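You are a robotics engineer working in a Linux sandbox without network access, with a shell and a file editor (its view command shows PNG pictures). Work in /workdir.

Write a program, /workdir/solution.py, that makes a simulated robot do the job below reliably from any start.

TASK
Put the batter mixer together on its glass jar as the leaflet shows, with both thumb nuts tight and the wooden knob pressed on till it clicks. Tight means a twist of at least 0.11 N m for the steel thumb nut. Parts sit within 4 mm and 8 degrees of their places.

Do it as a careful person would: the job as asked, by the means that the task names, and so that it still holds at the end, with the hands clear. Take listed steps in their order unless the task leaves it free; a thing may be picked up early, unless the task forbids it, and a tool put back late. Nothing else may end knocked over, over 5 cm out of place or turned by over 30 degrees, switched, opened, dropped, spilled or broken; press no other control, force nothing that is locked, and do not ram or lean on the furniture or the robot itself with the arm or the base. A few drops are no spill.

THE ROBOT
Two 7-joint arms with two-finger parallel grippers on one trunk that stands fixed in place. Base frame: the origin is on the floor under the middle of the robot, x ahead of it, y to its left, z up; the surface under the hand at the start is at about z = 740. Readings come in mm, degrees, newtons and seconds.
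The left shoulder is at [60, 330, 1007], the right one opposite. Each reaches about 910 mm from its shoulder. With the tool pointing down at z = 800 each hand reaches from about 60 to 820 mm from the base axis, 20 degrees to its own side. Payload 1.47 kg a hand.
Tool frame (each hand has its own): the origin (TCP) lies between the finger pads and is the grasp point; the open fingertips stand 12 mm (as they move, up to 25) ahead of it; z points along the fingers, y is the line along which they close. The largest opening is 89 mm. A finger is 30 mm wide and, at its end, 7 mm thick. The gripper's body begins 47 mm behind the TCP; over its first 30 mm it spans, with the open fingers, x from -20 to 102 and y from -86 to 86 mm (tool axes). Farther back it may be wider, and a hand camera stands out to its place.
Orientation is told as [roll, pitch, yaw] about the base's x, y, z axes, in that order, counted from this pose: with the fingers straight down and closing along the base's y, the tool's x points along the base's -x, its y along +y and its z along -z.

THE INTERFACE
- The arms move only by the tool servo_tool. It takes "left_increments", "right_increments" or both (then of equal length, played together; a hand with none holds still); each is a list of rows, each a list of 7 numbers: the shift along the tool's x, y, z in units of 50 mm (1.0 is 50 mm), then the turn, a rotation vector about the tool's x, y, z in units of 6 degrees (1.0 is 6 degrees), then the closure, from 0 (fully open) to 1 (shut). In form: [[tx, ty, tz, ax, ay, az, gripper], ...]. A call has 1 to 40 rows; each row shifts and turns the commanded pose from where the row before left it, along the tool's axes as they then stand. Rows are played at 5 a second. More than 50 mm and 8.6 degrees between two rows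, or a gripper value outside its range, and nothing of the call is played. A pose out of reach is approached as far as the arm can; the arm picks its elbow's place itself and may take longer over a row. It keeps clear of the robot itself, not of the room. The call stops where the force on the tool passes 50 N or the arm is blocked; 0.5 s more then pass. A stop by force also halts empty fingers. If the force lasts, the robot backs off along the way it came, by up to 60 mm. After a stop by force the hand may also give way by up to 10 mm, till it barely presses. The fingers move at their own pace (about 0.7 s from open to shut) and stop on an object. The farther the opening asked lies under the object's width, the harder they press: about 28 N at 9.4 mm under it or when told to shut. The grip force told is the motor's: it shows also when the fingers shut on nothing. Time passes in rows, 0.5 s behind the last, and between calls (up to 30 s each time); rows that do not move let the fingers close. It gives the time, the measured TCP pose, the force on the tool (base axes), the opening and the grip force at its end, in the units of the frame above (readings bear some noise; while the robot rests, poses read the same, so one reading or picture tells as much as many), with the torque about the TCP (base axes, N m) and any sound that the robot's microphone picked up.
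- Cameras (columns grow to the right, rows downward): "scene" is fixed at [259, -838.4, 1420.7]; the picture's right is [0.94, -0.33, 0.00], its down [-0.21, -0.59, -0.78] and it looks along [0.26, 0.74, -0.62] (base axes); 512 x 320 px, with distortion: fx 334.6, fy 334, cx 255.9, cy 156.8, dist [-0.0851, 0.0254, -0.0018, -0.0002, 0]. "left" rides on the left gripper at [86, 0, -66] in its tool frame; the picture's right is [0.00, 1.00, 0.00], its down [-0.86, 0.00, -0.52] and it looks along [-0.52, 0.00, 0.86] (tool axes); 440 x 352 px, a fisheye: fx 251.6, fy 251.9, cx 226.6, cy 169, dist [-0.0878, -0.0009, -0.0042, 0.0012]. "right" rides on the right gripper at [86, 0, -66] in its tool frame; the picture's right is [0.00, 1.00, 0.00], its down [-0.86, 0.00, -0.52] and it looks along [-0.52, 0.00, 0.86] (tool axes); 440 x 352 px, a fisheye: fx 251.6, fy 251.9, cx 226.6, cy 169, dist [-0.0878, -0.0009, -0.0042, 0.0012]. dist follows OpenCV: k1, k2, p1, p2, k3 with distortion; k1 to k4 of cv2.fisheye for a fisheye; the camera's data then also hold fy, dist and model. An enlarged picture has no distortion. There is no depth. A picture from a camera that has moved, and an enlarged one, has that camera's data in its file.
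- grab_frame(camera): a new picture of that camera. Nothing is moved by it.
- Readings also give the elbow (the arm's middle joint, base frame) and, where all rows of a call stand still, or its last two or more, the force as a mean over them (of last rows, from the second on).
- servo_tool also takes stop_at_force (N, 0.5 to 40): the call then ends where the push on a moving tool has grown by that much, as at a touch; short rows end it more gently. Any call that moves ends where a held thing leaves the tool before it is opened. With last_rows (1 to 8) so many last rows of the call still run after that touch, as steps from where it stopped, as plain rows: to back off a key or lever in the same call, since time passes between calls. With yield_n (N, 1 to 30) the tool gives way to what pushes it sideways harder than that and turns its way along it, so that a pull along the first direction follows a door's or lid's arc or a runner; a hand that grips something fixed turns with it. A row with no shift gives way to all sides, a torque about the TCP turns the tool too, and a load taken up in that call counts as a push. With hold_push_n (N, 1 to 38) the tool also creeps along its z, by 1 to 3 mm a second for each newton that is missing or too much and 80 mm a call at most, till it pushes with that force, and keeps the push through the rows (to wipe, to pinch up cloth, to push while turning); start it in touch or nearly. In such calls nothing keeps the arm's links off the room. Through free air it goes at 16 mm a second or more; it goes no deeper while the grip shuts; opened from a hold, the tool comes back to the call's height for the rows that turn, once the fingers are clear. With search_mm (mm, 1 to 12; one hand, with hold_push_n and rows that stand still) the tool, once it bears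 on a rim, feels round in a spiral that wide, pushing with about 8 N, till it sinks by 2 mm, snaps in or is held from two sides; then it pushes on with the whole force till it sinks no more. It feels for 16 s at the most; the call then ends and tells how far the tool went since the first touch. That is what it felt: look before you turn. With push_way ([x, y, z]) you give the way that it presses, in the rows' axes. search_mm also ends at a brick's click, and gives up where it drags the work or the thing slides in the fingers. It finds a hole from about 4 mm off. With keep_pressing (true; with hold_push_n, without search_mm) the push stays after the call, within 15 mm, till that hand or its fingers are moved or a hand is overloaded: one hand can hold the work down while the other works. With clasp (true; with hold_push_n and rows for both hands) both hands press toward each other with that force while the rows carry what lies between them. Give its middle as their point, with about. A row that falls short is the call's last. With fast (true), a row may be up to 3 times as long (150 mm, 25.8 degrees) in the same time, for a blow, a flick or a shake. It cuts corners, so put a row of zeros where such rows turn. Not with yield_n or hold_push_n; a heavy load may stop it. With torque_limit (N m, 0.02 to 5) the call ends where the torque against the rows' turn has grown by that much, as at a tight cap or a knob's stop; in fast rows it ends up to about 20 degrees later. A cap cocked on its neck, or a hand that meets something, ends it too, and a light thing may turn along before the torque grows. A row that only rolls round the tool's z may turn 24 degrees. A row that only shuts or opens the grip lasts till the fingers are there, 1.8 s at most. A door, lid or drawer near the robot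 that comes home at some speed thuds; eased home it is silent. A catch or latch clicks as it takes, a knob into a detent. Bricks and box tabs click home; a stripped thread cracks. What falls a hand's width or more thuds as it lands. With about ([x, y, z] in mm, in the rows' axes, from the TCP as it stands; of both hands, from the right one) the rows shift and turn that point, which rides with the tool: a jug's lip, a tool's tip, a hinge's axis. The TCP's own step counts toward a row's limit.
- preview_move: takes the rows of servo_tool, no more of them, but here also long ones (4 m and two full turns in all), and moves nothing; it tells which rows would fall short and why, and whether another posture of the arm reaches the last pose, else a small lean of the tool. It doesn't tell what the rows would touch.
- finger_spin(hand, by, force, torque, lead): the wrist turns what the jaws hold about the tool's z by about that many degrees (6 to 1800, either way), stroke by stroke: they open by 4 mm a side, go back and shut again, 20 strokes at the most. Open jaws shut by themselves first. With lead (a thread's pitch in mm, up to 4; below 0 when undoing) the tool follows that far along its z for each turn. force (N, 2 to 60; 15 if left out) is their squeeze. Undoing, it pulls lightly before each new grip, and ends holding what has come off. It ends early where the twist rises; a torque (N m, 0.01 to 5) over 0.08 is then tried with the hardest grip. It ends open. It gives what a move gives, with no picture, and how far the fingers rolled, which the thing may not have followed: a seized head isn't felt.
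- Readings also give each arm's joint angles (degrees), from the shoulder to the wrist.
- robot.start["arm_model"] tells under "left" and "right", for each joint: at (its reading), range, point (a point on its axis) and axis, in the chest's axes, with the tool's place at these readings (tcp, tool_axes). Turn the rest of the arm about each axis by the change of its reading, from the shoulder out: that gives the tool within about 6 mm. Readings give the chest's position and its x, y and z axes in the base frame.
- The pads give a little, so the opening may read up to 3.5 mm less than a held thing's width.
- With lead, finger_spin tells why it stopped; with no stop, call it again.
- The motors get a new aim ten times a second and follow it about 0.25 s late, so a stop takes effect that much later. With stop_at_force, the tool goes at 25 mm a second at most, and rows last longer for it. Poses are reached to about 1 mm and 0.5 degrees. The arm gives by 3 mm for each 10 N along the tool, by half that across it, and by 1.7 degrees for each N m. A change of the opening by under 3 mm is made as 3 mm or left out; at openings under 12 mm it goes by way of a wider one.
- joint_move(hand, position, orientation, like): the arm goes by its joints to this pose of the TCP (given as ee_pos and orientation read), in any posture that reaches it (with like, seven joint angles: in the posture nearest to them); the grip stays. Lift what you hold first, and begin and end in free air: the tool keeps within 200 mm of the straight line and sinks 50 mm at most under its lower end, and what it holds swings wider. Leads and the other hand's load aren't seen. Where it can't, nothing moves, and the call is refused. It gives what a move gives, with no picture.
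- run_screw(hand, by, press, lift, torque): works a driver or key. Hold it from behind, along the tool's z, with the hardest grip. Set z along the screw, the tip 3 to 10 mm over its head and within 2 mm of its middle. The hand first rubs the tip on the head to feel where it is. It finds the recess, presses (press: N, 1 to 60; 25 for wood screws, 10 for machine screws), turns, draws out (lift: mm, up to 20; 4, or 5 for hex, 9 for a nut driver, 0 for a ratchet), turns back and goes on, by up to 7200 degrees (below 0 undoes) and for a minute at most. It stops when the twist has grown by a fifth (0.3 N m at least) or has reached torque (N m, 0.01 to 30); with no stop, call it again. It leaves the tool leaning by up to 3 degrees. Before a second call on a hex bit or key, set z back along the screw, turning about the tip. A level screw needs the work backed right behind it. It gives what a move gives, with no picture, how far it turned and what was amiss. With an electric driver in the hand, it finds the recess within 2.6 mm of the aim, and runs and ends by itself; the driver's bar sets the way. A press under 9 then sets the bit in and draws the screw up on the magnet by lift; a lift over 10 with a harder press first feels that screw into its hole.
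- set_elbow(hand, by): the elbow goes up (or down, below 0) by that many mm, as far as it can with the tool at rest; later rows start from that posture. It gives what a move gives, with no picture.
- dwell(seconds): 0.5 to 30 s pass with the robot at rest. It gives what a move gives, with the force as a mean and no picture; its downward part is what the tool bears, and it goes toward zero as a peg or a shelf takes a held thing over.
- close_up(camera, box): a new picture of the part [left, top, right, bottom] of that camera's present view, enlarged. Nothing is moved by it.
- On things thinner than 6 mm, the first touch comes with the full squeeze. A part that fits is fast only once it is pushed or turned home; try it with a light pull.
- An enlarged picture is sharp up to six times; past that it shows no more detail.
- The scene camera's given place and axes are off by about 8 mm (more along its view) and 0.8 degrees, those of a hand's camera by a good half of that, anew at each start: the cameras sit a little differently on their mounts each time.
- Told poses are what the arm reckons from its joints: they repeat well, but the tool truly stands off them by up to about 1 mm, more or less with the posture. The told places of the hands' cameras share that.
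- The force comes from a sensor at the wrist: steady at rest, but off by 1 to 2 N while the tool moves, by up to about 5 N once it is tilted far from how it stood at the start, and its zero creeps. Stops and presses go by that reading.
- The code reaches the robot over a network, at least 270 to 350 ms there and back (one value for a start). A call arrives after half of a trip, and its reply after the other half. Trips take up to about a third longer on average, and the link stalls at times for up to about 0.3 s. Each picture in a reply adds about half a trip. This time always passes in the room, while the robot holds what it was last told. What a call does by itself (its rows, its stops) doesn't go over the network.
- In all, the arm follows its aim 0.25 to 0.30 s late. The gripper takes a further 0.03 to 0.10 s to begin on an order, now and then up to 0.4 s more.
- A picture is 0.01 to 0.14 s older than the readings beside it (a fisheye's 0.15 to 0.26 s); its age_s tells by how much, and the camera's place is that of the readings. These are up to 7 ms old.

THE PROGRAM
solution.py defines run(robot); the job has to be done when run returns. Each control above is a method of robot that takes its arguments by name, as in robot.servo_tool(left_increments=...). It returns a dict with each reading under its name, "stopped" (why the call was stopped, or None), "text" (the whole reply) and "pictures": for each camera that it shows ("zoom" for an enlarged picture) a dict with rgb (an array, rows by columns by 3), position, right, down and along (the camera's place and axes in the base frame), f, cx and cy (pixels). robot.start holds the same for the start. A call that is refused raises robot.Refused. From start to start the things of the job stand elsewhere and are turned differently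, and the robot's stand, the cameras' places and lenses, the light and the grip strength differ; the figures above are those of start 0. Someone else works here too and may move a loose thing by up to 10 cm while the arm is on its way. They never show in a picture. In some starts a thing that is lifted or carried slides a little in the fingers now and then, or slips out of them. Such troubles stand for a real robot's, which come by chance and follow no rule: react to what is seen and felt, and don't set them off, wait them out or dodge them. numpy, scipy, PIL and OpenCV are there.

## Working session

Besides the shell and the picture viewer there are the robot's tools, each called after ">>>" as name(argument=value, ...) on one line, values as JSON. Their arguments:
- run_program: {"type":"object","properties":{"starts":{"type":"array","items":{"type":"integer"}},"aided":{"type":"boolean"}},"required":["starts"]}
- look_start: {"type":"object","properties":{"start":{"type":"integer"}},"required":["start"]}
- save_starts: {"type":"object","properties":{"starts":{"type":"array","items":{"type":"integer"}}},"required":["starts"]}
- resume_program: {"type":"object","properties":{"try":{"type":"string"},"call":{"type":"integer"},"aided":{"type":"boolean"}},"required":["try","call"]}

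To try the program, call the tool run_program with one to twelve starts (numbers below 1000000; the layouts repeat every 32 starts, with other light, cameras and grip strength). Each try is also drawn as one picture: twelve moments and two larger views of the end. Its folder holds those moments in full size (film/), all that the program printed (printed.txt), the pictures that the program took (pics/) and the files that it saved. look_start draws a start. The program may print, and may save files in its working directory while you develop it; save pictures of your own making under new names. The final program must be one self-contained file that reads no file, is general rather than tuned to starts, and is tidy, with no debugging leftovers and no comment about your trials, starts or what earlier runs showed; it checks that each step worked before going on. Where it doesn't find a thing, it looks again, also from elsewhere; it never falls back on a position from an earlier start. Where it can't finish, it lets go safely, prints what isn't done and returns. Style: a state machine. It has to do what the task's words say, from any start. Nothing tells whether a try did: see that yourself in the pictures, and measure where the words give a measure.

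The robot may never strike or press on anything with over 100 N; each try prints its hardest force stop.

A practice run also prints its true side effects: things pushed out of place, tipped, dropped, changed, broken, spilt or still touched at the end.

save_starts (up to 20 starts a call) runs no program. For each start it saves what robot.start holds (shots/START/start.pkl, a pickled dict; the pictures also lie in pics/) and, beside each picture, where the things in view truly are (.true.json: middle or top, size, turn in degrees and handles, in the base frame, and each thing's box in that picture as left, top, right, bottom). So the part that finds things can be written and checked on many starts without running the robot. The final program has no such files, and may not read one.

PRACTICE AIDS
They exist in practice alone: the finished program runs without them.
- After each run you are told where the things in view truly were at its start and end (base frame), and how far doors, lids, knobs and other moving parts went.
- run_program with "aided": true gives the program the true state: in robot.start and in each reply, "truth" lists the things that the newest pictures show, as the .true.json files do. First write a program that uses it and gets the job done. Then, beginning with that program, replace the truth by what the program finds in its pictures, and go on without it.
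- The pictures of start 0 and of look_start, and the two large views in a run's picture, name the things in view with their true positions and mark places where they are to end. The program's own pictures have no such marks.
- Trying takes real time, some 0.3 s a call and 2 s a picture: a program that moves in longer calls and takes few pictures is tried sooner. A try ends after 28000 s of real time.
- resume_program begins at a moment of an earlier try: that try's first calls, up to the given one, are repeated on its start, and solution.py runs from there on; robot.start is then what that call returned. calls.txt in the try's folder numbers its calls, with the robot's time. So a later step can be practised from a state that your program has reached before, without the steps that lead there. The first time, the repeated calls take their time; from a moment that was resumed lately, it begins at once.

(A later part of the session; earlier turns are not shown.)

```bash
cd /workdir; sed -n 1,420p src/70_job.py
```

```text
# ---------------------------------------------------------------- the job

class Step:
    """One step of the leaflet: a part goes on the point `at` of the part named `on`.

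    height: where it ends, over the jar's foot or else over the plate's underside. rise: from how far above
    that it is lowered. near: how close to its end it has to sink. spins: the turns at which it fits.
    over: other parts that it passes over. socket: its point that goes on.
    travel: the last of the way, which it has to be screwed or pressed. play: how far askew it may sit.
    """

    def __init__(self, label, kind, on, at, height, rise, near, spins, over=(), socket=(0, 0), travel=0, play=7):
        self.label, self.kind, self.on, self.at, self.height, self.rise = label, kind, on, at, height, rise
        self.near, self.spins, self.over, self.socket, self.travel, self.play = near, spins, over, socket, travel, play


STEPS = [
    *[Step(f"beater {i + 1}", "beater", "jar", (*at, SOCKET_TOP), SOCKET_FLOOR, 114, 8, QUARTERS)
      for i, at in enumerate(SHAFTS)],
    Step("plate", "plate", "jar", (0, 0, JAR_HEIGHT), JAR_HEIGHT, 40, 2.5, (0,), ("beater 1", "beater 2"), play=1.5),
    *[Step(f"brass gear {i + 1}", "brass gear", f"beater {i + 1}", (0, 0, BEATER_LENGTH - 6), PLATE_TOP, 28, 6, QUARTERS)
      for i in range(2)],
    Step("red gear", "red gear", "plate", (*AXLE, AXLE_TOP), PLATE_TOP, 32, 6, QUARTERS),
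    Step("bridge", "bridge", "plate", (*AXLE, STUD_TOP), SPACER_TOP, 51, 6, (0, 180)),
    *[Step(f"thumb nut {i + 1}", "thumb nut", "plate", (*at, STUD_TOP), SPACER_TOP + BRIDGE_THICK, 24, 10.5,
           range(0, 360, 30), travel=7) for i, at in enumerate(POSTS)],
    Step("crank", "crank", "red gear", (0, 0, RED_TOP - 3), PLATE_TOP + HUB_TOP, 26, 6, QUARTERS, socket=(-CRANK_ARM, 0)),
    Step("knob", "knob", "crank", (CRANK_ARM, 0, CRANK_PIN_TOP), PLATE_TOP + HUB_TOP + CRANK_THICK, 26, 10,
         range(0, 360, 15), travel=7),
]
TILES = {"left": (500, 250, 0), "right": (-500, -250)}
SURVEY_SHIFTS = ((0, 0), (-70, 90), (20, -90))
SMALL_TURNS = attitudes([0], 1, (0, -4, 4, -8, 8))
FAIR_FIT, POOR_FIT, MOST_TROUBLES, FARTHEST_SHIFT = 0.3, 0.22, 10, 130
TIGHT, TIGHT_UNHELD, STEADYING, HARDEST_PUSH = 0.2, 0.16, 10, 40


class Job:
    """The state machine. Each state is a method that returns the next one."""

    def __init__(self, robot):
        self.link, self.world, dice = Link(robot), World(), np.random.default_rng(0)
        self.arms = self.world.arms = [Arm(self.link, name, self.world, dice) for name in ("left", "right")]
        self.todo, self.troubles = list(STEPS), 0
        self.surveys, self.views, self.calibrated, self.refuted = 0, {}, set(), []
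        self.part = self.arm = self.grasp = self.opening = self.onward = self.site = None
        self.gauged, self.fastened, self.doubts, self.parked = None, None, 0, 0

    def run(self):
        state = self.survey
        while state is not None:
            state = self.advance(state)

    def advance(self, state):
        try:
            return state()
        except Trouble as trouble:
            return self.recover(trouble)

    @property
    def step(self):
        return self.todo[0]

    def use(self, arm):
        """Get the other arm out of the way. If this one hems it in, this one goes first."""
        other = self.other(arm)
        if norm(other.tool[:3, 3] - other.home[:3, 3]) > 10:
            try:
                other.go(other.home)
            except Blocked:
                arm.go(arm.home)
                other.go(other.home)
        return arm

    def other(self, arm):
        return self.arms[1 - self.arms.index(arm)]

    def nearest_arm(self, thing):
        return min(self.arms, key=lambda arm: norm((thing.core - arm.chain.shoulder)[:2]))

    # -- finding things

    def survey(self):
        """Photograph the whole table and take stock of what lies on it."""
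        shift = SURVEY_SHIFTS[self.surveys % len(SURVEY_SHIFTS)]
        self.surveys += 1
        for arm in self.arms:
            self.use(arm)
            for row, y in enumerate(TILES[arm.name]):
                for x in (265, 515, 765)[::1 - 2 * (row % 2)]:
                    eye = np.array([np.clip(x + shift[0], 400, 600), np.clip(y + shift[1], -450, 450), 1160.0])
                    R = downward(0, 16 + np.degrees(np.arctan2(x - eye[0], 400)))
                    arm.go(pose(eye - R @ arm.mount[:3, 3], R), FULL_GAP)
                    self.views[x, y] = arm.look(np.array([x, y, self.world.table + 20]), 155)
        self.take_stock()
        return self.calibrate if len(self.calibrated) < len(self.arms) else self.choose

    def likeliest(self, survey, kind, allowed, count):
        """(score, thing) for the best few spots for a kind of part. A spot that has proved empty before counts for less."""
        spots = list(itertools.islice(survey.spots(kind, allowed), count + 4))
        if kind.radius < 25:
            spots = [survey.examine(kind, spot) for spot in spots]
        spots = [(score * 0.6 ** sum(name == kind.name and norm(xy - at) < 15 for name, at in self.refuted), xy, R)
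                 for score, xy, R in spots]
        best = []
        for score, xy, R in sorted(spots, key=first, reverse=True):
            if all(cdist([xy], other.cloud[:, :2]).min() > 8 for _, other in best):
                best.append((score, Thing(kind, self.world.resting(kind, xy, R), SURVEY_DOUBT)))
        return best[:count]

    def find_mixer(self):
        """Find the jar, or the plate once it lies on it, and take all that is built to stand there."""
        world, xy, lidded = self.world, map_xy(), "plate" in self.world.built
        allowed = (np.abs(xy[..., 0] - 520) < 280) & (np.abs(xy[..., 1]) < 450)
        if self.site is not None:
            allowed &= np.linalg.norm(xy - self.site, axis=-1) < FARTHEST_SHIFT
        survey = Survey(self.views, world.table + (JAR_HEIGHT - BOARD_THICK / 2) * lidded)
        found = self.likeliest(survey, kit()["plate" if lidded else "jar"], allowed, 1)[0][1]
        if len(world.built) < 2:
            world.built["jar"] = found
        world.move_mixer(pose((found.core - world.base().core) * [1, 1, 0]), SURVEY_DOUBT)

    def take_stock(self):
        world, xy = self.world, map_xy()
        if len(world.built) < 2 or world.base().doubt:
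            self.find_mixer()
        survey = Survey(self.views, world.table, world.lid())
        if world.board is None:
            world.board = survey.board(world.built["jar"].core)
            world.set_leaflet(survey.leaflet(world.board))
        allowed = (world.inside_board(xy) > -160) & ((xy - world.board[:2, 3]) @ world.board[:2, 0] > -230)
        if len(world.sheet):
            allowed &= ~footprint(np.vstack([world.sheet, world.sheet + [400, 0, 0]]), 8)
        allowed &= ~footprint(world.built["jar"].cloud, 4)
        wanted = collections.Counter([step.kind for step in self.todo if step.label not in world.built] + ["stand"] * 2)
        wanted.subtract(arm.held.kind.name for arm in self.arms if arm.held is not None)
        world.loose = [thing for thing in world.loose if thing.kind.name == "rails"]
        for name, kind in kit().items():
            for score, thing in self.likeliest(survey, kind, allowed, wanted[name]) if wanted[name] > 0 else ():
                if score > (0.5 if name == "stand" else 0.15):
                    world.loose.append(thing)
                    allowed &= ~footprint(thing.cloud, 6)

    def calibrate(self):
        """Find out how each arm's camera and joints are off their told places, from a flat part seen from all sides."""
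        for arm in self.arms:
            if arm.name in self.calibrated:
                continue
            flat = [thing for thing in self.world.loose if thing.kind.name in ("plate", "bridge")]
            if not flat:
                raise Lost("neither the plate nor the bridge was found")
            thing = min(flat, key=lambda thing: norm((thing.core - arm.chain.shoulder)[:2]))
            kind, sightings = thing.kind, []
            for _ in self.use(arm).tour(thing.core, kind.radius, 10, variety=1.0):
                view = arm.look(thing.core, kind.radius + 20)
                score, T = recognise_level(view, kind, thing.core)
                if score > 1.3 * kind.clear:
                    sightings.append((view, arm.chain.forward(arm.joints)[1:], T))
            if len(sightings) < 7:
                self.refute(thing)
            correction, zeros, T, stray = calibrate(kind, sightings)
            if stray > 1.2 or agreement([view for view, _, _ in sightings], kind.shape, T) < kind.clear:
                raise Lost(f"the {arm.name} camera's views of the {kind.name} do not agree")
            arm.correction, arm.zeros = correction, zeros
            arm.aim = arm.tool
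            self.calibrated.add(arm.name)
            self.measured(thing, T)
            for view in self.views.values():
                view.camera = view.told @ correction if view.name == arm.name else view.camera
        self.world.board = None
        self.take_stock()
        return self.choose

    def refute(self, thing):
        self.refuted.append((thing.kind.name, thing.core[:2]))
        raise Lost(f"the {thing.kind.name} is not where it seemed to be")

    def measured(self, thing, T):
        """Take note of a loose part's pose from a close look."""
        if thing.kind.name == "knob":
            T = pose(T[:3, 3], frame(T[:3, 2], Z if abs(T[2, 2]) < 0.99 else X))
        thing.T, thing.doubt = T, 0.0
        on_rails = thing.kind.name == "bridge" and T[2, 3] - self.world.support(T[:3, 3]) > 5
        if on_rails and all(other.kind.name != "rails" for other in self.world.loose):
            self.world.loose.append(Thing(kit()["rails"], T))

    def choose(self):
        """Decide what to work on. A part that might roll off the table is seen to before its turn."""
        if not self.todo:
            return self.finish
        for arm in self.arms:
            if arm.held is not None:
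                self.arm, self.part = arm, arm.held
                return self.onward
        if self.step.label in self.world.built:
            return self.check
        parts = [thing for thing in self.world.loose if self.troubles < 2 and self.world.may_roll_off(thing)]
        parts = parts or [thing for thing in self.world.loose if thing.kind.name == self.step.kind]
        if not parts:
            raise Lost(f"no {self.step.kind} was found")
        self.part = parts[0] if self.part not in parts else self.part
        return self.find

    def doubtful_beside(self, part):
        tree = cKDTree(part.cloud)
        return [thing for thing in self.world.loose if thing.doubt and tree.query(thing.cloud)[0].min() < 35]

    def find(self):
        """Measure the part, and the things close beside it, from two sides; if it does not show, from two others."""
        part, arm = self.part, self.use(self.nearest_arm(self.part))
        views = {thing: [] for thing in (part, *self.doubtful_beside(part))}
        for count, _ in enumerate(arm.tour(part.core, part.kind.radius, 4)):
            for thing in views:
                views[thing].append(arm.look(thing.core, thing.kind.radius + 18))
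            if count % 2:
                fits = {thing: scrutinise(views[thing][-2:], thing.kind, thing.core) for thing in views}
                seen = [thing for thing, (score, T) in fits.items()
                        if score > thing.kind.clear and self.world.sunk(apply(T, thing.kind.cloud)) < 4]
                for thing in seen:
                    self.measured(thing, fits[thing][1])
                if part in seen:
                    return self.plan
        self.refute(part)

    def base_in_view(self):
        """The kind as which the mixer's base shows by now, and the parts that it is made of."""
        base = self.world.base()
        if any(step.label == "bridge" for step in self.todo):
            return base.kind, (base,)
        return kit()["bridged plate"], (base, self.world.built["bridge"])

    def locate_base(self, views, kind):
        """(agreement, pose) of the mixer's base. The jar counts as unmoved unless the pictures speak against it."""
        base, spread = self.world.base(), (5, 5, 2, 0.5, 0.5, 5)
        score, T = seek(views, kind, Prior(base.T, spread), SMALL_TURNS)
        if score < 1.3 * kind.clear or base.doubt:
            elsewhere = recognise(views, kind, base.core, (14, 14, 3))[1]
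            return max((score, T), seek(views, kind, Prior(elsewhere, spread), SMALL_TURNS), key=first)
        if kind.name == "jar":
            unmoved = track(views, kind, Prior(base.T, spread), 1.5)
            return unmoved if unmoved[0] > 0.96 * score else (score, T)
        return score, T

    def inspect(self, arm, labels):
        """Measure the mixer as far as it is built, and some of its parts closely. Gives how well each of them shows."""
        built, base, (kind, body) = self.world.built, self.world.base(), self.base_in_view()
        close, wide = {label: [] for label in labels if built[label] is not base}, []
        middle = apply(base.T, [0, 0, 8 if "plate" in built else 65])
        for _ in self.use(arm).tour(middle, 80, 2):
            wide.append(arm.look(middle, 88, body))
            for label in close:
                close[label].append(arm.look(*self.showing(built[label]), [built[label]]))
        score, T = self.locate_base(wide, kind)
        if score < kind.clear:
            if base.doubt:
                self.refute(base)
            base.doubt = SURVEY_DOUBT
            raise Lost(f"the {base.kind.name} is not where it was")
        self.world.move_mixer(T @ inv(base.T), 0.0)
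        self.site, scores = base.core[:2], dict.fromkeys(labels, score)
        for label, views in close.items():
            scores[label], built[label].T = self.locate(views, label)
        return scores

    def gauge(self):
        """Measure the part's place with the camera of the arm that is to put it there, if possible before it is picked."""
        arm, step = self.arm, self.step
        if min(self.inspect(arm, (step.on, *step.over)).values()) < POOR_FIT and self.troubles < 3:
            raise Trouble(f"the place of the {step.kind} does not show well")
        self.gauged = arm
        return self.plan if arm.held is None else self.fit

    def glance(self, arm):
        """See, from just over it, that the mixer still stands where it was measured."""
        base, (kind, body) = self.world.base(), self.base_in_view()
        view = arm.look(apply(base.T, [0, 0, 8 if "plate" in self.world.built else 65]), 75, body)
        if track([view], kind, Prior(base.T, (1, 1, 1, 0.3, 0.3, 1)))[0] < 0.7 * kind.clear and self.troubles < 3:
            raise Trouble(f"the {base.kind.name} does not show where it was")

    def locate(self, views, label):
        """(agreement, pose) of a part of the mixer that is about in its place."""
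        part, step = self.world.built[label], next(step for step in STEPS if step.label == label)
        goal = min(self.goals(step), key=lambda goal: turn_between(goal, part.T))
        T = pose(goal[:3, 3] + step.travel / 2 * Z, turn(Z, bearing(part.T[:3, 0])))
        if part.kind.name == "beater" and "plate" not in self.world.built:
            leans = [turn(heading(side), lean) for lean in (1.2, 2.4) for side in range(0, 360, 45)]
            return track(views, part.kind, Prior(T, (0.7, 0.7, 1, 3, 3, 10)), 1.5, leans)
        if part.kind.name == "beater":
            return seek(views, part.kind, Prior(T, (1, 1, 1, 0.3, 0.3, 10)), SMALL_TURNS, (3, 3, 1))
        depth = 4 + step.travel / 2
        return seek(views, part.kind, Prior(T, (1.5, 1.5, depth, 2, 2, 10)), SMALL_TURNS, (3, 3, depth))

    def showing(self, thing):
        """Middle and radius of what shows of a part of the mixer."""
        if thing.kind.name == "beater" and "plate" in self.world.built:
            return apply(thing.T, [0, 0, BEATER_LENGTH - 8]), 20
        return thing.core, thing.kind.radius + 8

    # -- planning

    def goals(self, step):
        """The poses at which the step's part may end."""
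        anchor, base = self.world.built[step.on].T, self.world.built["jar" if step.on == "jar" else "plate"].T
        place = [*apply(anchor, step.at)[:2], base[2, 3] + step.height]
        goals = [pose(place, turn(Z, bearing(anchor[:3, 0]) + spin)) @ pose([*-np.array(step.socket), 0])
                 for spin in step.spins]
        if step.kind == "crank":
            return [min(goals, key=lambda goal: goal[:3, 0] @ self.world.built["plate"].T[:3, 1])]
        return goals

    def fitting(self, arm, obstacles, grip, width):
        """(cost, pose) of the tool for fitting the part with this grip. A plan keeps some room in hand."""
        options = [(3 * (self.gauged not in (None, arm)), goal @ inv(grip)) for goal in self.goals(self.step)]
        return best_landing(arm, obstacles, options, width, self.step.rise, 0.7 if arm.held is None else 0.05)

    def parking(self, arm, obstacles, spots, grip, width):
        """(cost, pose) of the tool for laying the part down with this grip."""
        return best_landing(arm, obstacles, rest_options(self.world, spots, self.part.kind, grip, width), width, 30, 0.7)

    def shaft_grasp(self, arm):
        """(cost, grasp) with which an arm can stand a beater in its socket."""
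        obstacles = Obstacles(self.world, None, self.part)
        grasps = [grasp for grasp in shaft_hold().usable(self.goals(self.step)[0], self.world, True) if grasp.T[1, 1] > 0.9]
        return min(((grasp.cost + self.fitting(arm, obstacles, inv(grasp.T), grasp.width)[0], grasp)
                    for grasp in grasps), key=first)

    def plan(self):
        """Choose the arm and the grasp. A part that cannot go straight to its place is first laid down elsewhere.

        If there is no grasp at all, the things beside it that the close look did not bear out are forgotten;
        if that is no help, the part is pushed into the open.
        """
        part, world, plan = self.part, self.world, None
        obstacles = Obstacles(world, None, part)
        if part.kind.name == "beater":
            shafts = {arm: self.shaft_grasp(self.other(arm)) for arm in self.arms}
            plan, self.onward = plan_pick(world, self.arms, part, lambda arm, grasp: shafts[arm][0] + min(
                map(first, passes(inv(grasp.T), grasp.width, shafts[arm][1])), default=np.inf), True), self.hand_over
        elif part.kind.name == self.step.kind:
            plan, self.onward = plan_pick(world, self.arms, part, lambda arm, grasp: self.fitting(
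                arm, obstacles, inv(grasp.T), grasp.width)[0], True), self.fit
        if plan is None:
            spots = world.free_spots(part.kind.radius, 3)
            plan, self.onward = plan_pick(world, self.arms, part, lambda arm, grasp: self.parking(
                arm, obstacles, spots, inv(grasp.T), grasp.width)[0], False), self.park
        if plan is None and self.troubles > 1:
            self.shove()
        if plan is None:
            self.part, world.bumps = None, []
            world.loose = [thing for thing in world.loose if thing not in (part, *self.doubtful_beside(part))] + [part]
            raise Trouble(f"no grasp reaches the {part.kind.name}")
        _, self.arm, self.grasp, self.opening = plan
        if self.gauged is None and self.onward != self.park:
            self.arm = self.arm if self.onward == self.fit else self.other(self.arm)
            return self.gauge
        return self.pick

    # -- handling

    def shove(self):
        """Push a hemmed-in part along the table with the shut fingers, if there is a way."""
        part, plan = self.part, plan_shove(self.world, self.arms, self.part)
        if plan is not None:
            arm, start, end = plan
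            self.use(arm).go(shifted(start, APPROACH * Z), 0)
            offset = arm.settle(shifted(start, 25 * Z))
            if arm.lower(offset @ start) < 2:
                arm.line(offset @ end, step=3, stop_at_force=2 * TOUCH)
                arm.line(shifted(arm.aim, 5 * unit(start[:3, 3] - end[:3, 3])), step=3)
            arm.line(shifted(arm.aim, APPROACH * Z), step=8)
            self.world.loose.remove(part)
            raise Lost(f"the {part.kind.name} was hemmed in and had to be pushed aside")

    def take(self, arm, grasp, spread):
        """From just before the part: look once more, slide the open jaws over it and shut them."""
        part = self.part
        view = arm.look(part.core, part.kind.radius + 10, [part])
        score, T = seek([view], part.kind, Prior(part.T, spread, pose(part.core)), [np.eye(3)], 2 * np.array(spread[:3]))
        if score < 0.8 * part.kind.clear:
            raise (Lost if part in self.world.loose else Trouble)(f"the {part.kind.name} has shifted")
        part.T = T
        offset = arm.settle(T @ grasp.T @ pose([0, 0, 10 - APPROACH]))
        if arm.line(offset @ T @ grasp.T, step=3, stop_at_force=6) and norm((inv(arm.tool) @ T @ grasp.T)[:3, 3]) > 2:
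            self.world.bumps.append(apply(arm.tool, fingertips(arm.gap)))
            arm.line(arm.tool @ pose([0, 0, -APPROACH]), step=10)
            raise Trouble(f"the fingers met something beside the {part.kind.name}")
        arm.jaws(0)
        if not -5 < arm.gap - grasp.width < 3:
            arm.jaws(max(grasp.width, arm.gap) + 2 * SPARE)
            arm.line(arm.tool @ pose([0, 0, -APPROACH]), step=10)
            raise Trouble(f"the jaws did not get hold of the {part.kind.name}")
        slip = (inv(arm.tool) @ T @ grasp.T)[:3, 3] * [1, 0, 1]
        arm.held, arm.grip, arm.width = part, pose(slip) @ inv(grasp.T), grasp.width
        self.world.bumps.clear()

    def check_grip(self, arm):
        """Measure how the part sits in the jaws. One that cannot be made out there is to be laid down."""
        kind, expected = arm.held.kind, arm.tool @ arm.grip
        view = arm.look(apply(expected, kind.core), kind.radius + 14, [arm.held])
        score, T = track_held(view, kind, expected, arm.tool @ pose([0, 0, tip_length(arm.gap) - 6]))
        if score < FAIR_FIT:
            self.onward = self.park
            raise Trouble(f"the {kind.name} does not sit in the jaws as it should")
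        arm.grip = inv(arm.tool) @ T

    def pick(self):
        arm, grasp, part = self.use(self.arm), self.grasp, self.part
        arm.go(part.T @ grasp.T @ pose([0, 0, -APPROACH]), self.opening)
        self.take(arm, grasp, (2, 2, 0.5, 1, 1, 2))
        self.world.loose.remove(part)
        arm.line(shifted(arm.aim, APPROACH * Z), step=8)
        self.check_grip(arm)
        return self.onward

    def meeting(self, giver, taker):
        """Pose of the beater, and the taker's grasp on it, at which it can pass from hand to hand."""
        obstacles, options, found = Obstacles(self.world, None), [], []
        side = bearing(taker.chain.shoulder - giver.chain.shoulder)
        grasps = passes(giver.grip, giver.gap, self.shaft_grasp(taker)[1])
        places = [(cost / 3 + (z - 900) / 60, [*spot, z]) for cost, spot in self.world.free_spots(60, 3)
```

```bash
cd /workdir; sed -n 420,670p src/70_job.py
```

```text
        places = [(cost / 3 + (z - 900) / 60, [*spot, z]) for cost, spot in self.world.free_spots(60, 3)
                  for z in (900, 960, 1040)]
        for (cost, place), swing, tilt, (cramp, grasp) in itertools.product(places, (0, -30, 30), (35, 50), grasps):
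            axis = turn(Z, side + swing) @ turn(Y, tilt) @ Z
            R = frame(axis, -Z) @ frame(Z, giver.grip[2, :3]).T
            options.append((cost + abs(swing) / 40 + cramp, pose(place - R @ [0, 0, 80], R), grasp))
        for cost, T, grasp in sorted(options, key=first):
            hands = ((giver, T @ inv(giver.grip)), (taker, T @ grasp.T))
            if len(found) < 20 and all(arm.room(obstacles, S) > 25 for arm, S in hands):
                cost += sum(arm.effort(obstacles, S @ pose([0, 0, -back])) for arm, S in hands for back in (0, 60)) / 2
                if cost < np.inf and giver.elbow_room(hands[0][1], *hands[1]) > 20:
                    found.append((cost + giver.dice.random(), T, grasp))
        if not found:
            self.onward = self.park
            raise Trouble("the hands find no place to meet")
        return min(found, key=first)[1:]

    def hand_over(self):
        """Pass the beater to the other hand, which takes it by the end of its shaft."""
        giver, taker, part = self.arm, self.other(self.arm), self.part
        T, grasp = self.meeting(giver, taker)
        self.use(giver).go(T @ inv(giver.grip))
        self.check_grip(giver)
        part.T = giver.tool @ giver.grip
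        taker.go(part.T @ grasp.T @ pose([0, 0, -APPROACH]), 24)
        self.onward = self.park
        self.take(taker, grasp, (1.5, 1.5, 1.5, 1, 1, 1))
        giver.held, self.arm, self.onward = None, taker, self.fit
        giver.jaws(giver.gap + 22)
        giver.line(giver.aim @ pose([0, 0, -70]), step=10)
        self.check_grip(self.use(taker))
        return self.fit

    def release(self, arm):
        part, arm.held = arm.held, None
        part.T = arm.tool @ arm.grip
        arm.jaws(max(arm.gap + 2 * RELEASE_SPARE, 15))
        arm.line(arm.aim @ pose([0, 0, -APPROACH]), step=6)

    def park(self):
        self.lay_down(self.use(self.arm))
        self.parked += 1
        if self.parked > 2:
            raise Trouble(f"the {self.part.kind.name} had to be laid down once more")
        return self.choose

    def lay_down(self, arm):
        """Lay the held part on the board, where it can be taken again."""
        self.part = part = arm.held
        spots = self.world.free_spots(part.kind.radius, 3)
        _, T = self.parking(arm, Obstacles(self.world, arm), spots, arm.grip, arm.width)
        if T is None:
            raise Trouble(f"there is no room to lay the {part.kind.name} down")
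        self.put_down(arm, T)

    def put_down(self, arm, T):
        """Carry the held part high, for it may dangle; lower it at T till it touches, and let go."""
        part = arm.held
        for S in (arm.tool, T):
            with contextlib.suppress(Blocked):
                arm.go(arm.raised(S, part.kind.radius / 2))
        arm.go(shifted(T, (30 + part.kind.radius) * Z))
        early = arm.lower(T)
        self.release(arm)
        part.doubt = SURVEY_DOUBT
        self.world.loose.insert(0, part)
        if early > 15:
            raise Lost(f"the {part.kind.name} came down otherwise than planned")

    def way_in(self, goal):
        """The poses through which the part is lowered to a goal, from the hover on."""
        step, seat = self.step, shifted(goal, -1.2 * Z)
        if step.kind != "plate":
            return [shifted(goal, step.rise * Z), seat]
        tips = np.array([apply(self.world.built[label].T, [0, 0, BEATER_LENGTH - 3]) for label in step.over])
        R = turn(Z, bearing(tips[1] - tips[0]))
        threaded = pose([*(tips.mean(0) - R @ [*np.mean(SHAFTS, axis=0), 0])[:2], goal[2, 3]], R)
        return [shifted(threaded, step.rise * Z), shifted(threaded, 17 * Z), shifted(goal, 14 * Z), seat]

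    def fit(self):
        """Put the part in its place."""
        arm, step = self.arm, self.step
        if self.gauged is not arm:
            return self.gauge
        _, T = self.fitting(arm, Obstacles(self.world, None), arm.grip, arm.width)
        if T is None:
            self.onward = self.park
            return self.park
        hover, *way = self.way_in(T @ arm.grip)
        self.use(arm).go(hover @ inv(arm.grip))
        self.glance(arm)
        self.check_grip(arm)
        hover, *way = [T @ inv(arm.grip) for T in (hover, *way)]
        offset, self.link.sounds = arm.settle(shifted(hover, -4 * Z)), ""
        if not all(arm.sink(offset @ T, step.near) for T in way):
            arm.line(shifted(arm.aim, (hover[2, 3] - arm.aim[2, 3]) * Z), step=6)
            raise Trouble(f"the {step.kind} does not go on")
        self.world.built[step.label], self.fastened, self.doubts = self.part, None, 0
        self.release(arm)
        return self.check

    def from_above(self, point, gap, leans=(0,)):
        """(cost, arm, pose) of each arm that can bring its fingertips down on a point of the mixer, the best first."""
        obstacles, best = Obstacles(self.world, None, self.part), []
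        for arm in self.arms:
            options = []
            for side, lean in itertools.product(range(0, 360, 45), leans):
                R = downward(side, lean)
                T = pose(point - R[:, 2] * tip_length(gap), R)
                options.append((arm.effort(obstacles, T) + lean / 4 + arm.dice.random() / 2, arm, T))
            best.append(min(options, key=first))
        if min(best, key=first)[0] == np.inf:
            raise Trouble(f"no hand reaches the {self.step.kind} from above")
        return sorted((option for option in best if option[0] < np.inf), key=first)

    def steadying(self, arm, turning):
        """(cost, pose) at which shut fingers lie on the far stud, clear of the other hand turning at a pose."""
        obstacles, options = Obstacles(self.world, None), []
        stud = apply(self.world.built["plate"].T, [-self.step.at[0], self.step.at[1], STUD_TOP + 1])
        swept = np.vstack([apply(turning @ pose(R=turn(Z, spin)), hand(NUT_WIDTH + 16).points) for spin in range(0, 360, 15)])
        for swing, roll in itertools.product(range(-60, 61, 15), (-90, 0, 90)):
            R = downward(bearing(turning[:3, 3] - stud) + swing, 84)
            T = pose(stud + R @ [PAD_HALF, 0, 10 - tip_length(0)], R @ turn(Z, roll))
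            apart = hand(0).distance(apply(inv(T), swept)).min()
            if apart > 15 and obstacles.from_hand(shifted(T, 8 * Z), 0) > 4:
                cost = sum(arm.effort(obstacles, T @ pose([0, 0, -back])) for back in (0, 70)) / 2
                if cost < np.inf and arm.elbow_room(T, self.other(arm), turning) > 25:
                    options.append((cost + max(0, 30 - apart) / 5 + arm.dice.random(), T))
        return min(options, key=first, default=(np.inf, None))

    def tighten(self):
        """Screw the nut down with one hand, while the other, if it gets there, keeps the mixer from turning."""
        gap, plans = NUT_WIDTH + 2 * SPARE, []
        for cost, arm, T in self.from_above(apply(self.part.T, [0, 0, NUT_COLLAR]), gap):
            effort, rest = self.steadying(self.other(arm), T)
            plans += [(cost + effort + 5 * self.troubles, arm, T, rest), (cost + 15, arm, T, None)]
        _, self.arm, T, rest = min(plans, key=first)
        helper = self.use(self.arm if rest is None else self.other(self.arm))
        with contextlib.nullcontext() if rest is None else helper.leaning(rest, STEADYING):
            self.arm.go(shifted(T, APPROACH * Z), gap)
            try:
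                self.screw_down(self.arm, self.part, gap, TIGHT_UNHELD if rest is None else TIGHT)
            finally:
                self.arm.line(shifted(self.arm.aim, (T[2, 3] + APPROACH - self.arm.aim[2, 3]) * Z), step=6)
        return self.check

    def screw_down(self, arm, nut, gap, torque):
        """Turn the nut till it is down on the bridge and takes the twist, centring the jaws on it between runs."""
        seat, self.fastened = self.goals(self.step)[0][2, 3], False
        for _ in range(10):
            T = pose(nut.T[:3, 3] + (NUT_COLLAR + tip_length(gap)) * Z, downward(bearing(arm.tool[:3, 0])))
            if arm.tool[2, 3] > T[2, 3] + 10 and arm.lower(arm.settle(shifted(T, 16 * Z)) @ T) > 5:
                raise Trouble("the open jaws do not go over the thumb nut")
            arm.settle(T)
            tight = arm.spin(780, torque)
            expected = Prior(shifted(nut.T, max(seat - nut.T[2, 3], -2 * THREAD_PITCH) * Z), (1, 1, 2, 2, 2, 20))
            view = arm.look(nut.core, nut.kind.radius + 10, [nut])
            score, nut.T = seek([view], nut.kind, expected, attitudes([0], 1, nut.kind.spins))
            if score < nut.kind.clear:
                raise Trouble("the thumb nut does not show between the fingers")
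            if tight and nut.T[2, 3] > seat + 2:
                arm.spin(-180, 2 * torque)
                raise Trouble("the thumb nut sticks before it is down")
            if tight:
                self.fastened = True
                return
        raise Trouble("the thumb nut does not come tight")

    def clicked(self):
        return "snap" in self.link.sounds or "click" in self.link.sounds

    def press(self):
        """Push the knob onto its pin with the shut fingers, till it clicks."""
        _, self.arm, T = self.from_above(apply(self.part.T, [0, 0, KNOB_HEIGHT]), 0, (0, 10, 20))[0]
        arm = self.use(self.arm)
        arm.go(shifted(T, 25 * Z), 0)
        offset = arm.settle(shifted(T, 8 * Z))
        arm.bear_down(offset @ T, HARDEST_PUSH, self.clicked)
        self.part.T = shifted(self.part.T, min(0, arm.tool[2, 3] - T[2, 3]) * Z)
        arm.line(shifted(offset @ T, APPROACH * Z), step=4)
        self.fastened = self.clicked()
        if not self.fastened:
            raise Trouble("the knob has not clicked")
        return self.check

    def misfit(self, step):
        """How far a part of the mixer is from its place: sideways, upwards and in degrees."""
        part = self.world.built[step.label]
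        goal = min(self.goals(step), key=lambda goal: turn_between(goal, part.T))
        off = part.core - apply(goal, part.kind.core)
        return norm(off[:2]), off[2], angle(part.T[:3, 2], Z) if step.travel else turn_between(goal, part.T)

    def check(self):
        """See that the part sits in its place. If it twice does not, it counts as loose and is fitted anew."""
        step, self.part = self.step, self.world.built[self.step.label]
        score = self.inspect(self.arm, (step.label,))[step.label]
        aside, above, askew = self.misfit(step)
        if score < FAIR_FIT or aside > 3.5 or above > 2.5 + step.travel or askew > step.play:
            self.doubts += 1
            if self.doubts > 1 and self.fastened is None:
                self.part.doubt = SURVEY_DOUBT
                self.world.loose.insert(0, self.world.built.pop(step.label))
            raise Trouble(f"the {step.kind} does not sit right")
        if step.travel and (above > 3 or not self.fastened):
            return self.press if step.kind == "knob" else self.tighten
        print(f"{step.label}: in place")
        self.todo.pop(0)
        self.gauged, self.troubles, self.parked = None, 0, 0
        return self.choose

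    # -- endings

    def recover(self, trouble):
        print(f"{self.step.label if self.todo else 'end'}: {trouble}")
        self.gauged, self.troubles = None, self.troubles + 1
        if self.troubles > MOST_TROUBLES:
            return self.finish
        return self.survey if isinstance(trouble, Lost) or len(self.calibrated) < 2 else self.choose

    def set_down(self, arm):
        """Lower the held part, as it hangs, onto the freest spot of the board, and let go."""
        kind, spot = arm.held.kind, self.world.free_spots(arm.held.kind.radius, 1)[0][1]
        self.put_down(arm, self.world.resting(kind, spot, (arm.tool @ arm.grip)[:3, :3]) @ inv(arm.grip))

    def finish(self):
        """Lay down what is still held, take the hands away and tell how the job stands."""
        for _, arm in itertools.product(range(2), sorted(self.arms, key=lambda arm: arm.held is not None)):
            for let_go in (self.lay_down, self.set_down):
                with contextlib.suppress(Trouble):
                    if arm.held is not None:
                        let_go(arm)
            with contextlib.suppress(Trouble):
                if arm.held is None:
                    arm.go(arm.home)
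        for arm in self.arms:
            if arm.held is not None:
                print(f"The {arm.name} hand keeps the {arm.held.kind.name}: it finds no safe place for it.")
        print("Not done: " + ", ".join(step.label for step in self.todo) if self.todo else "The mixer is put together.")


def run(robot):
    Job(robot).run()
```

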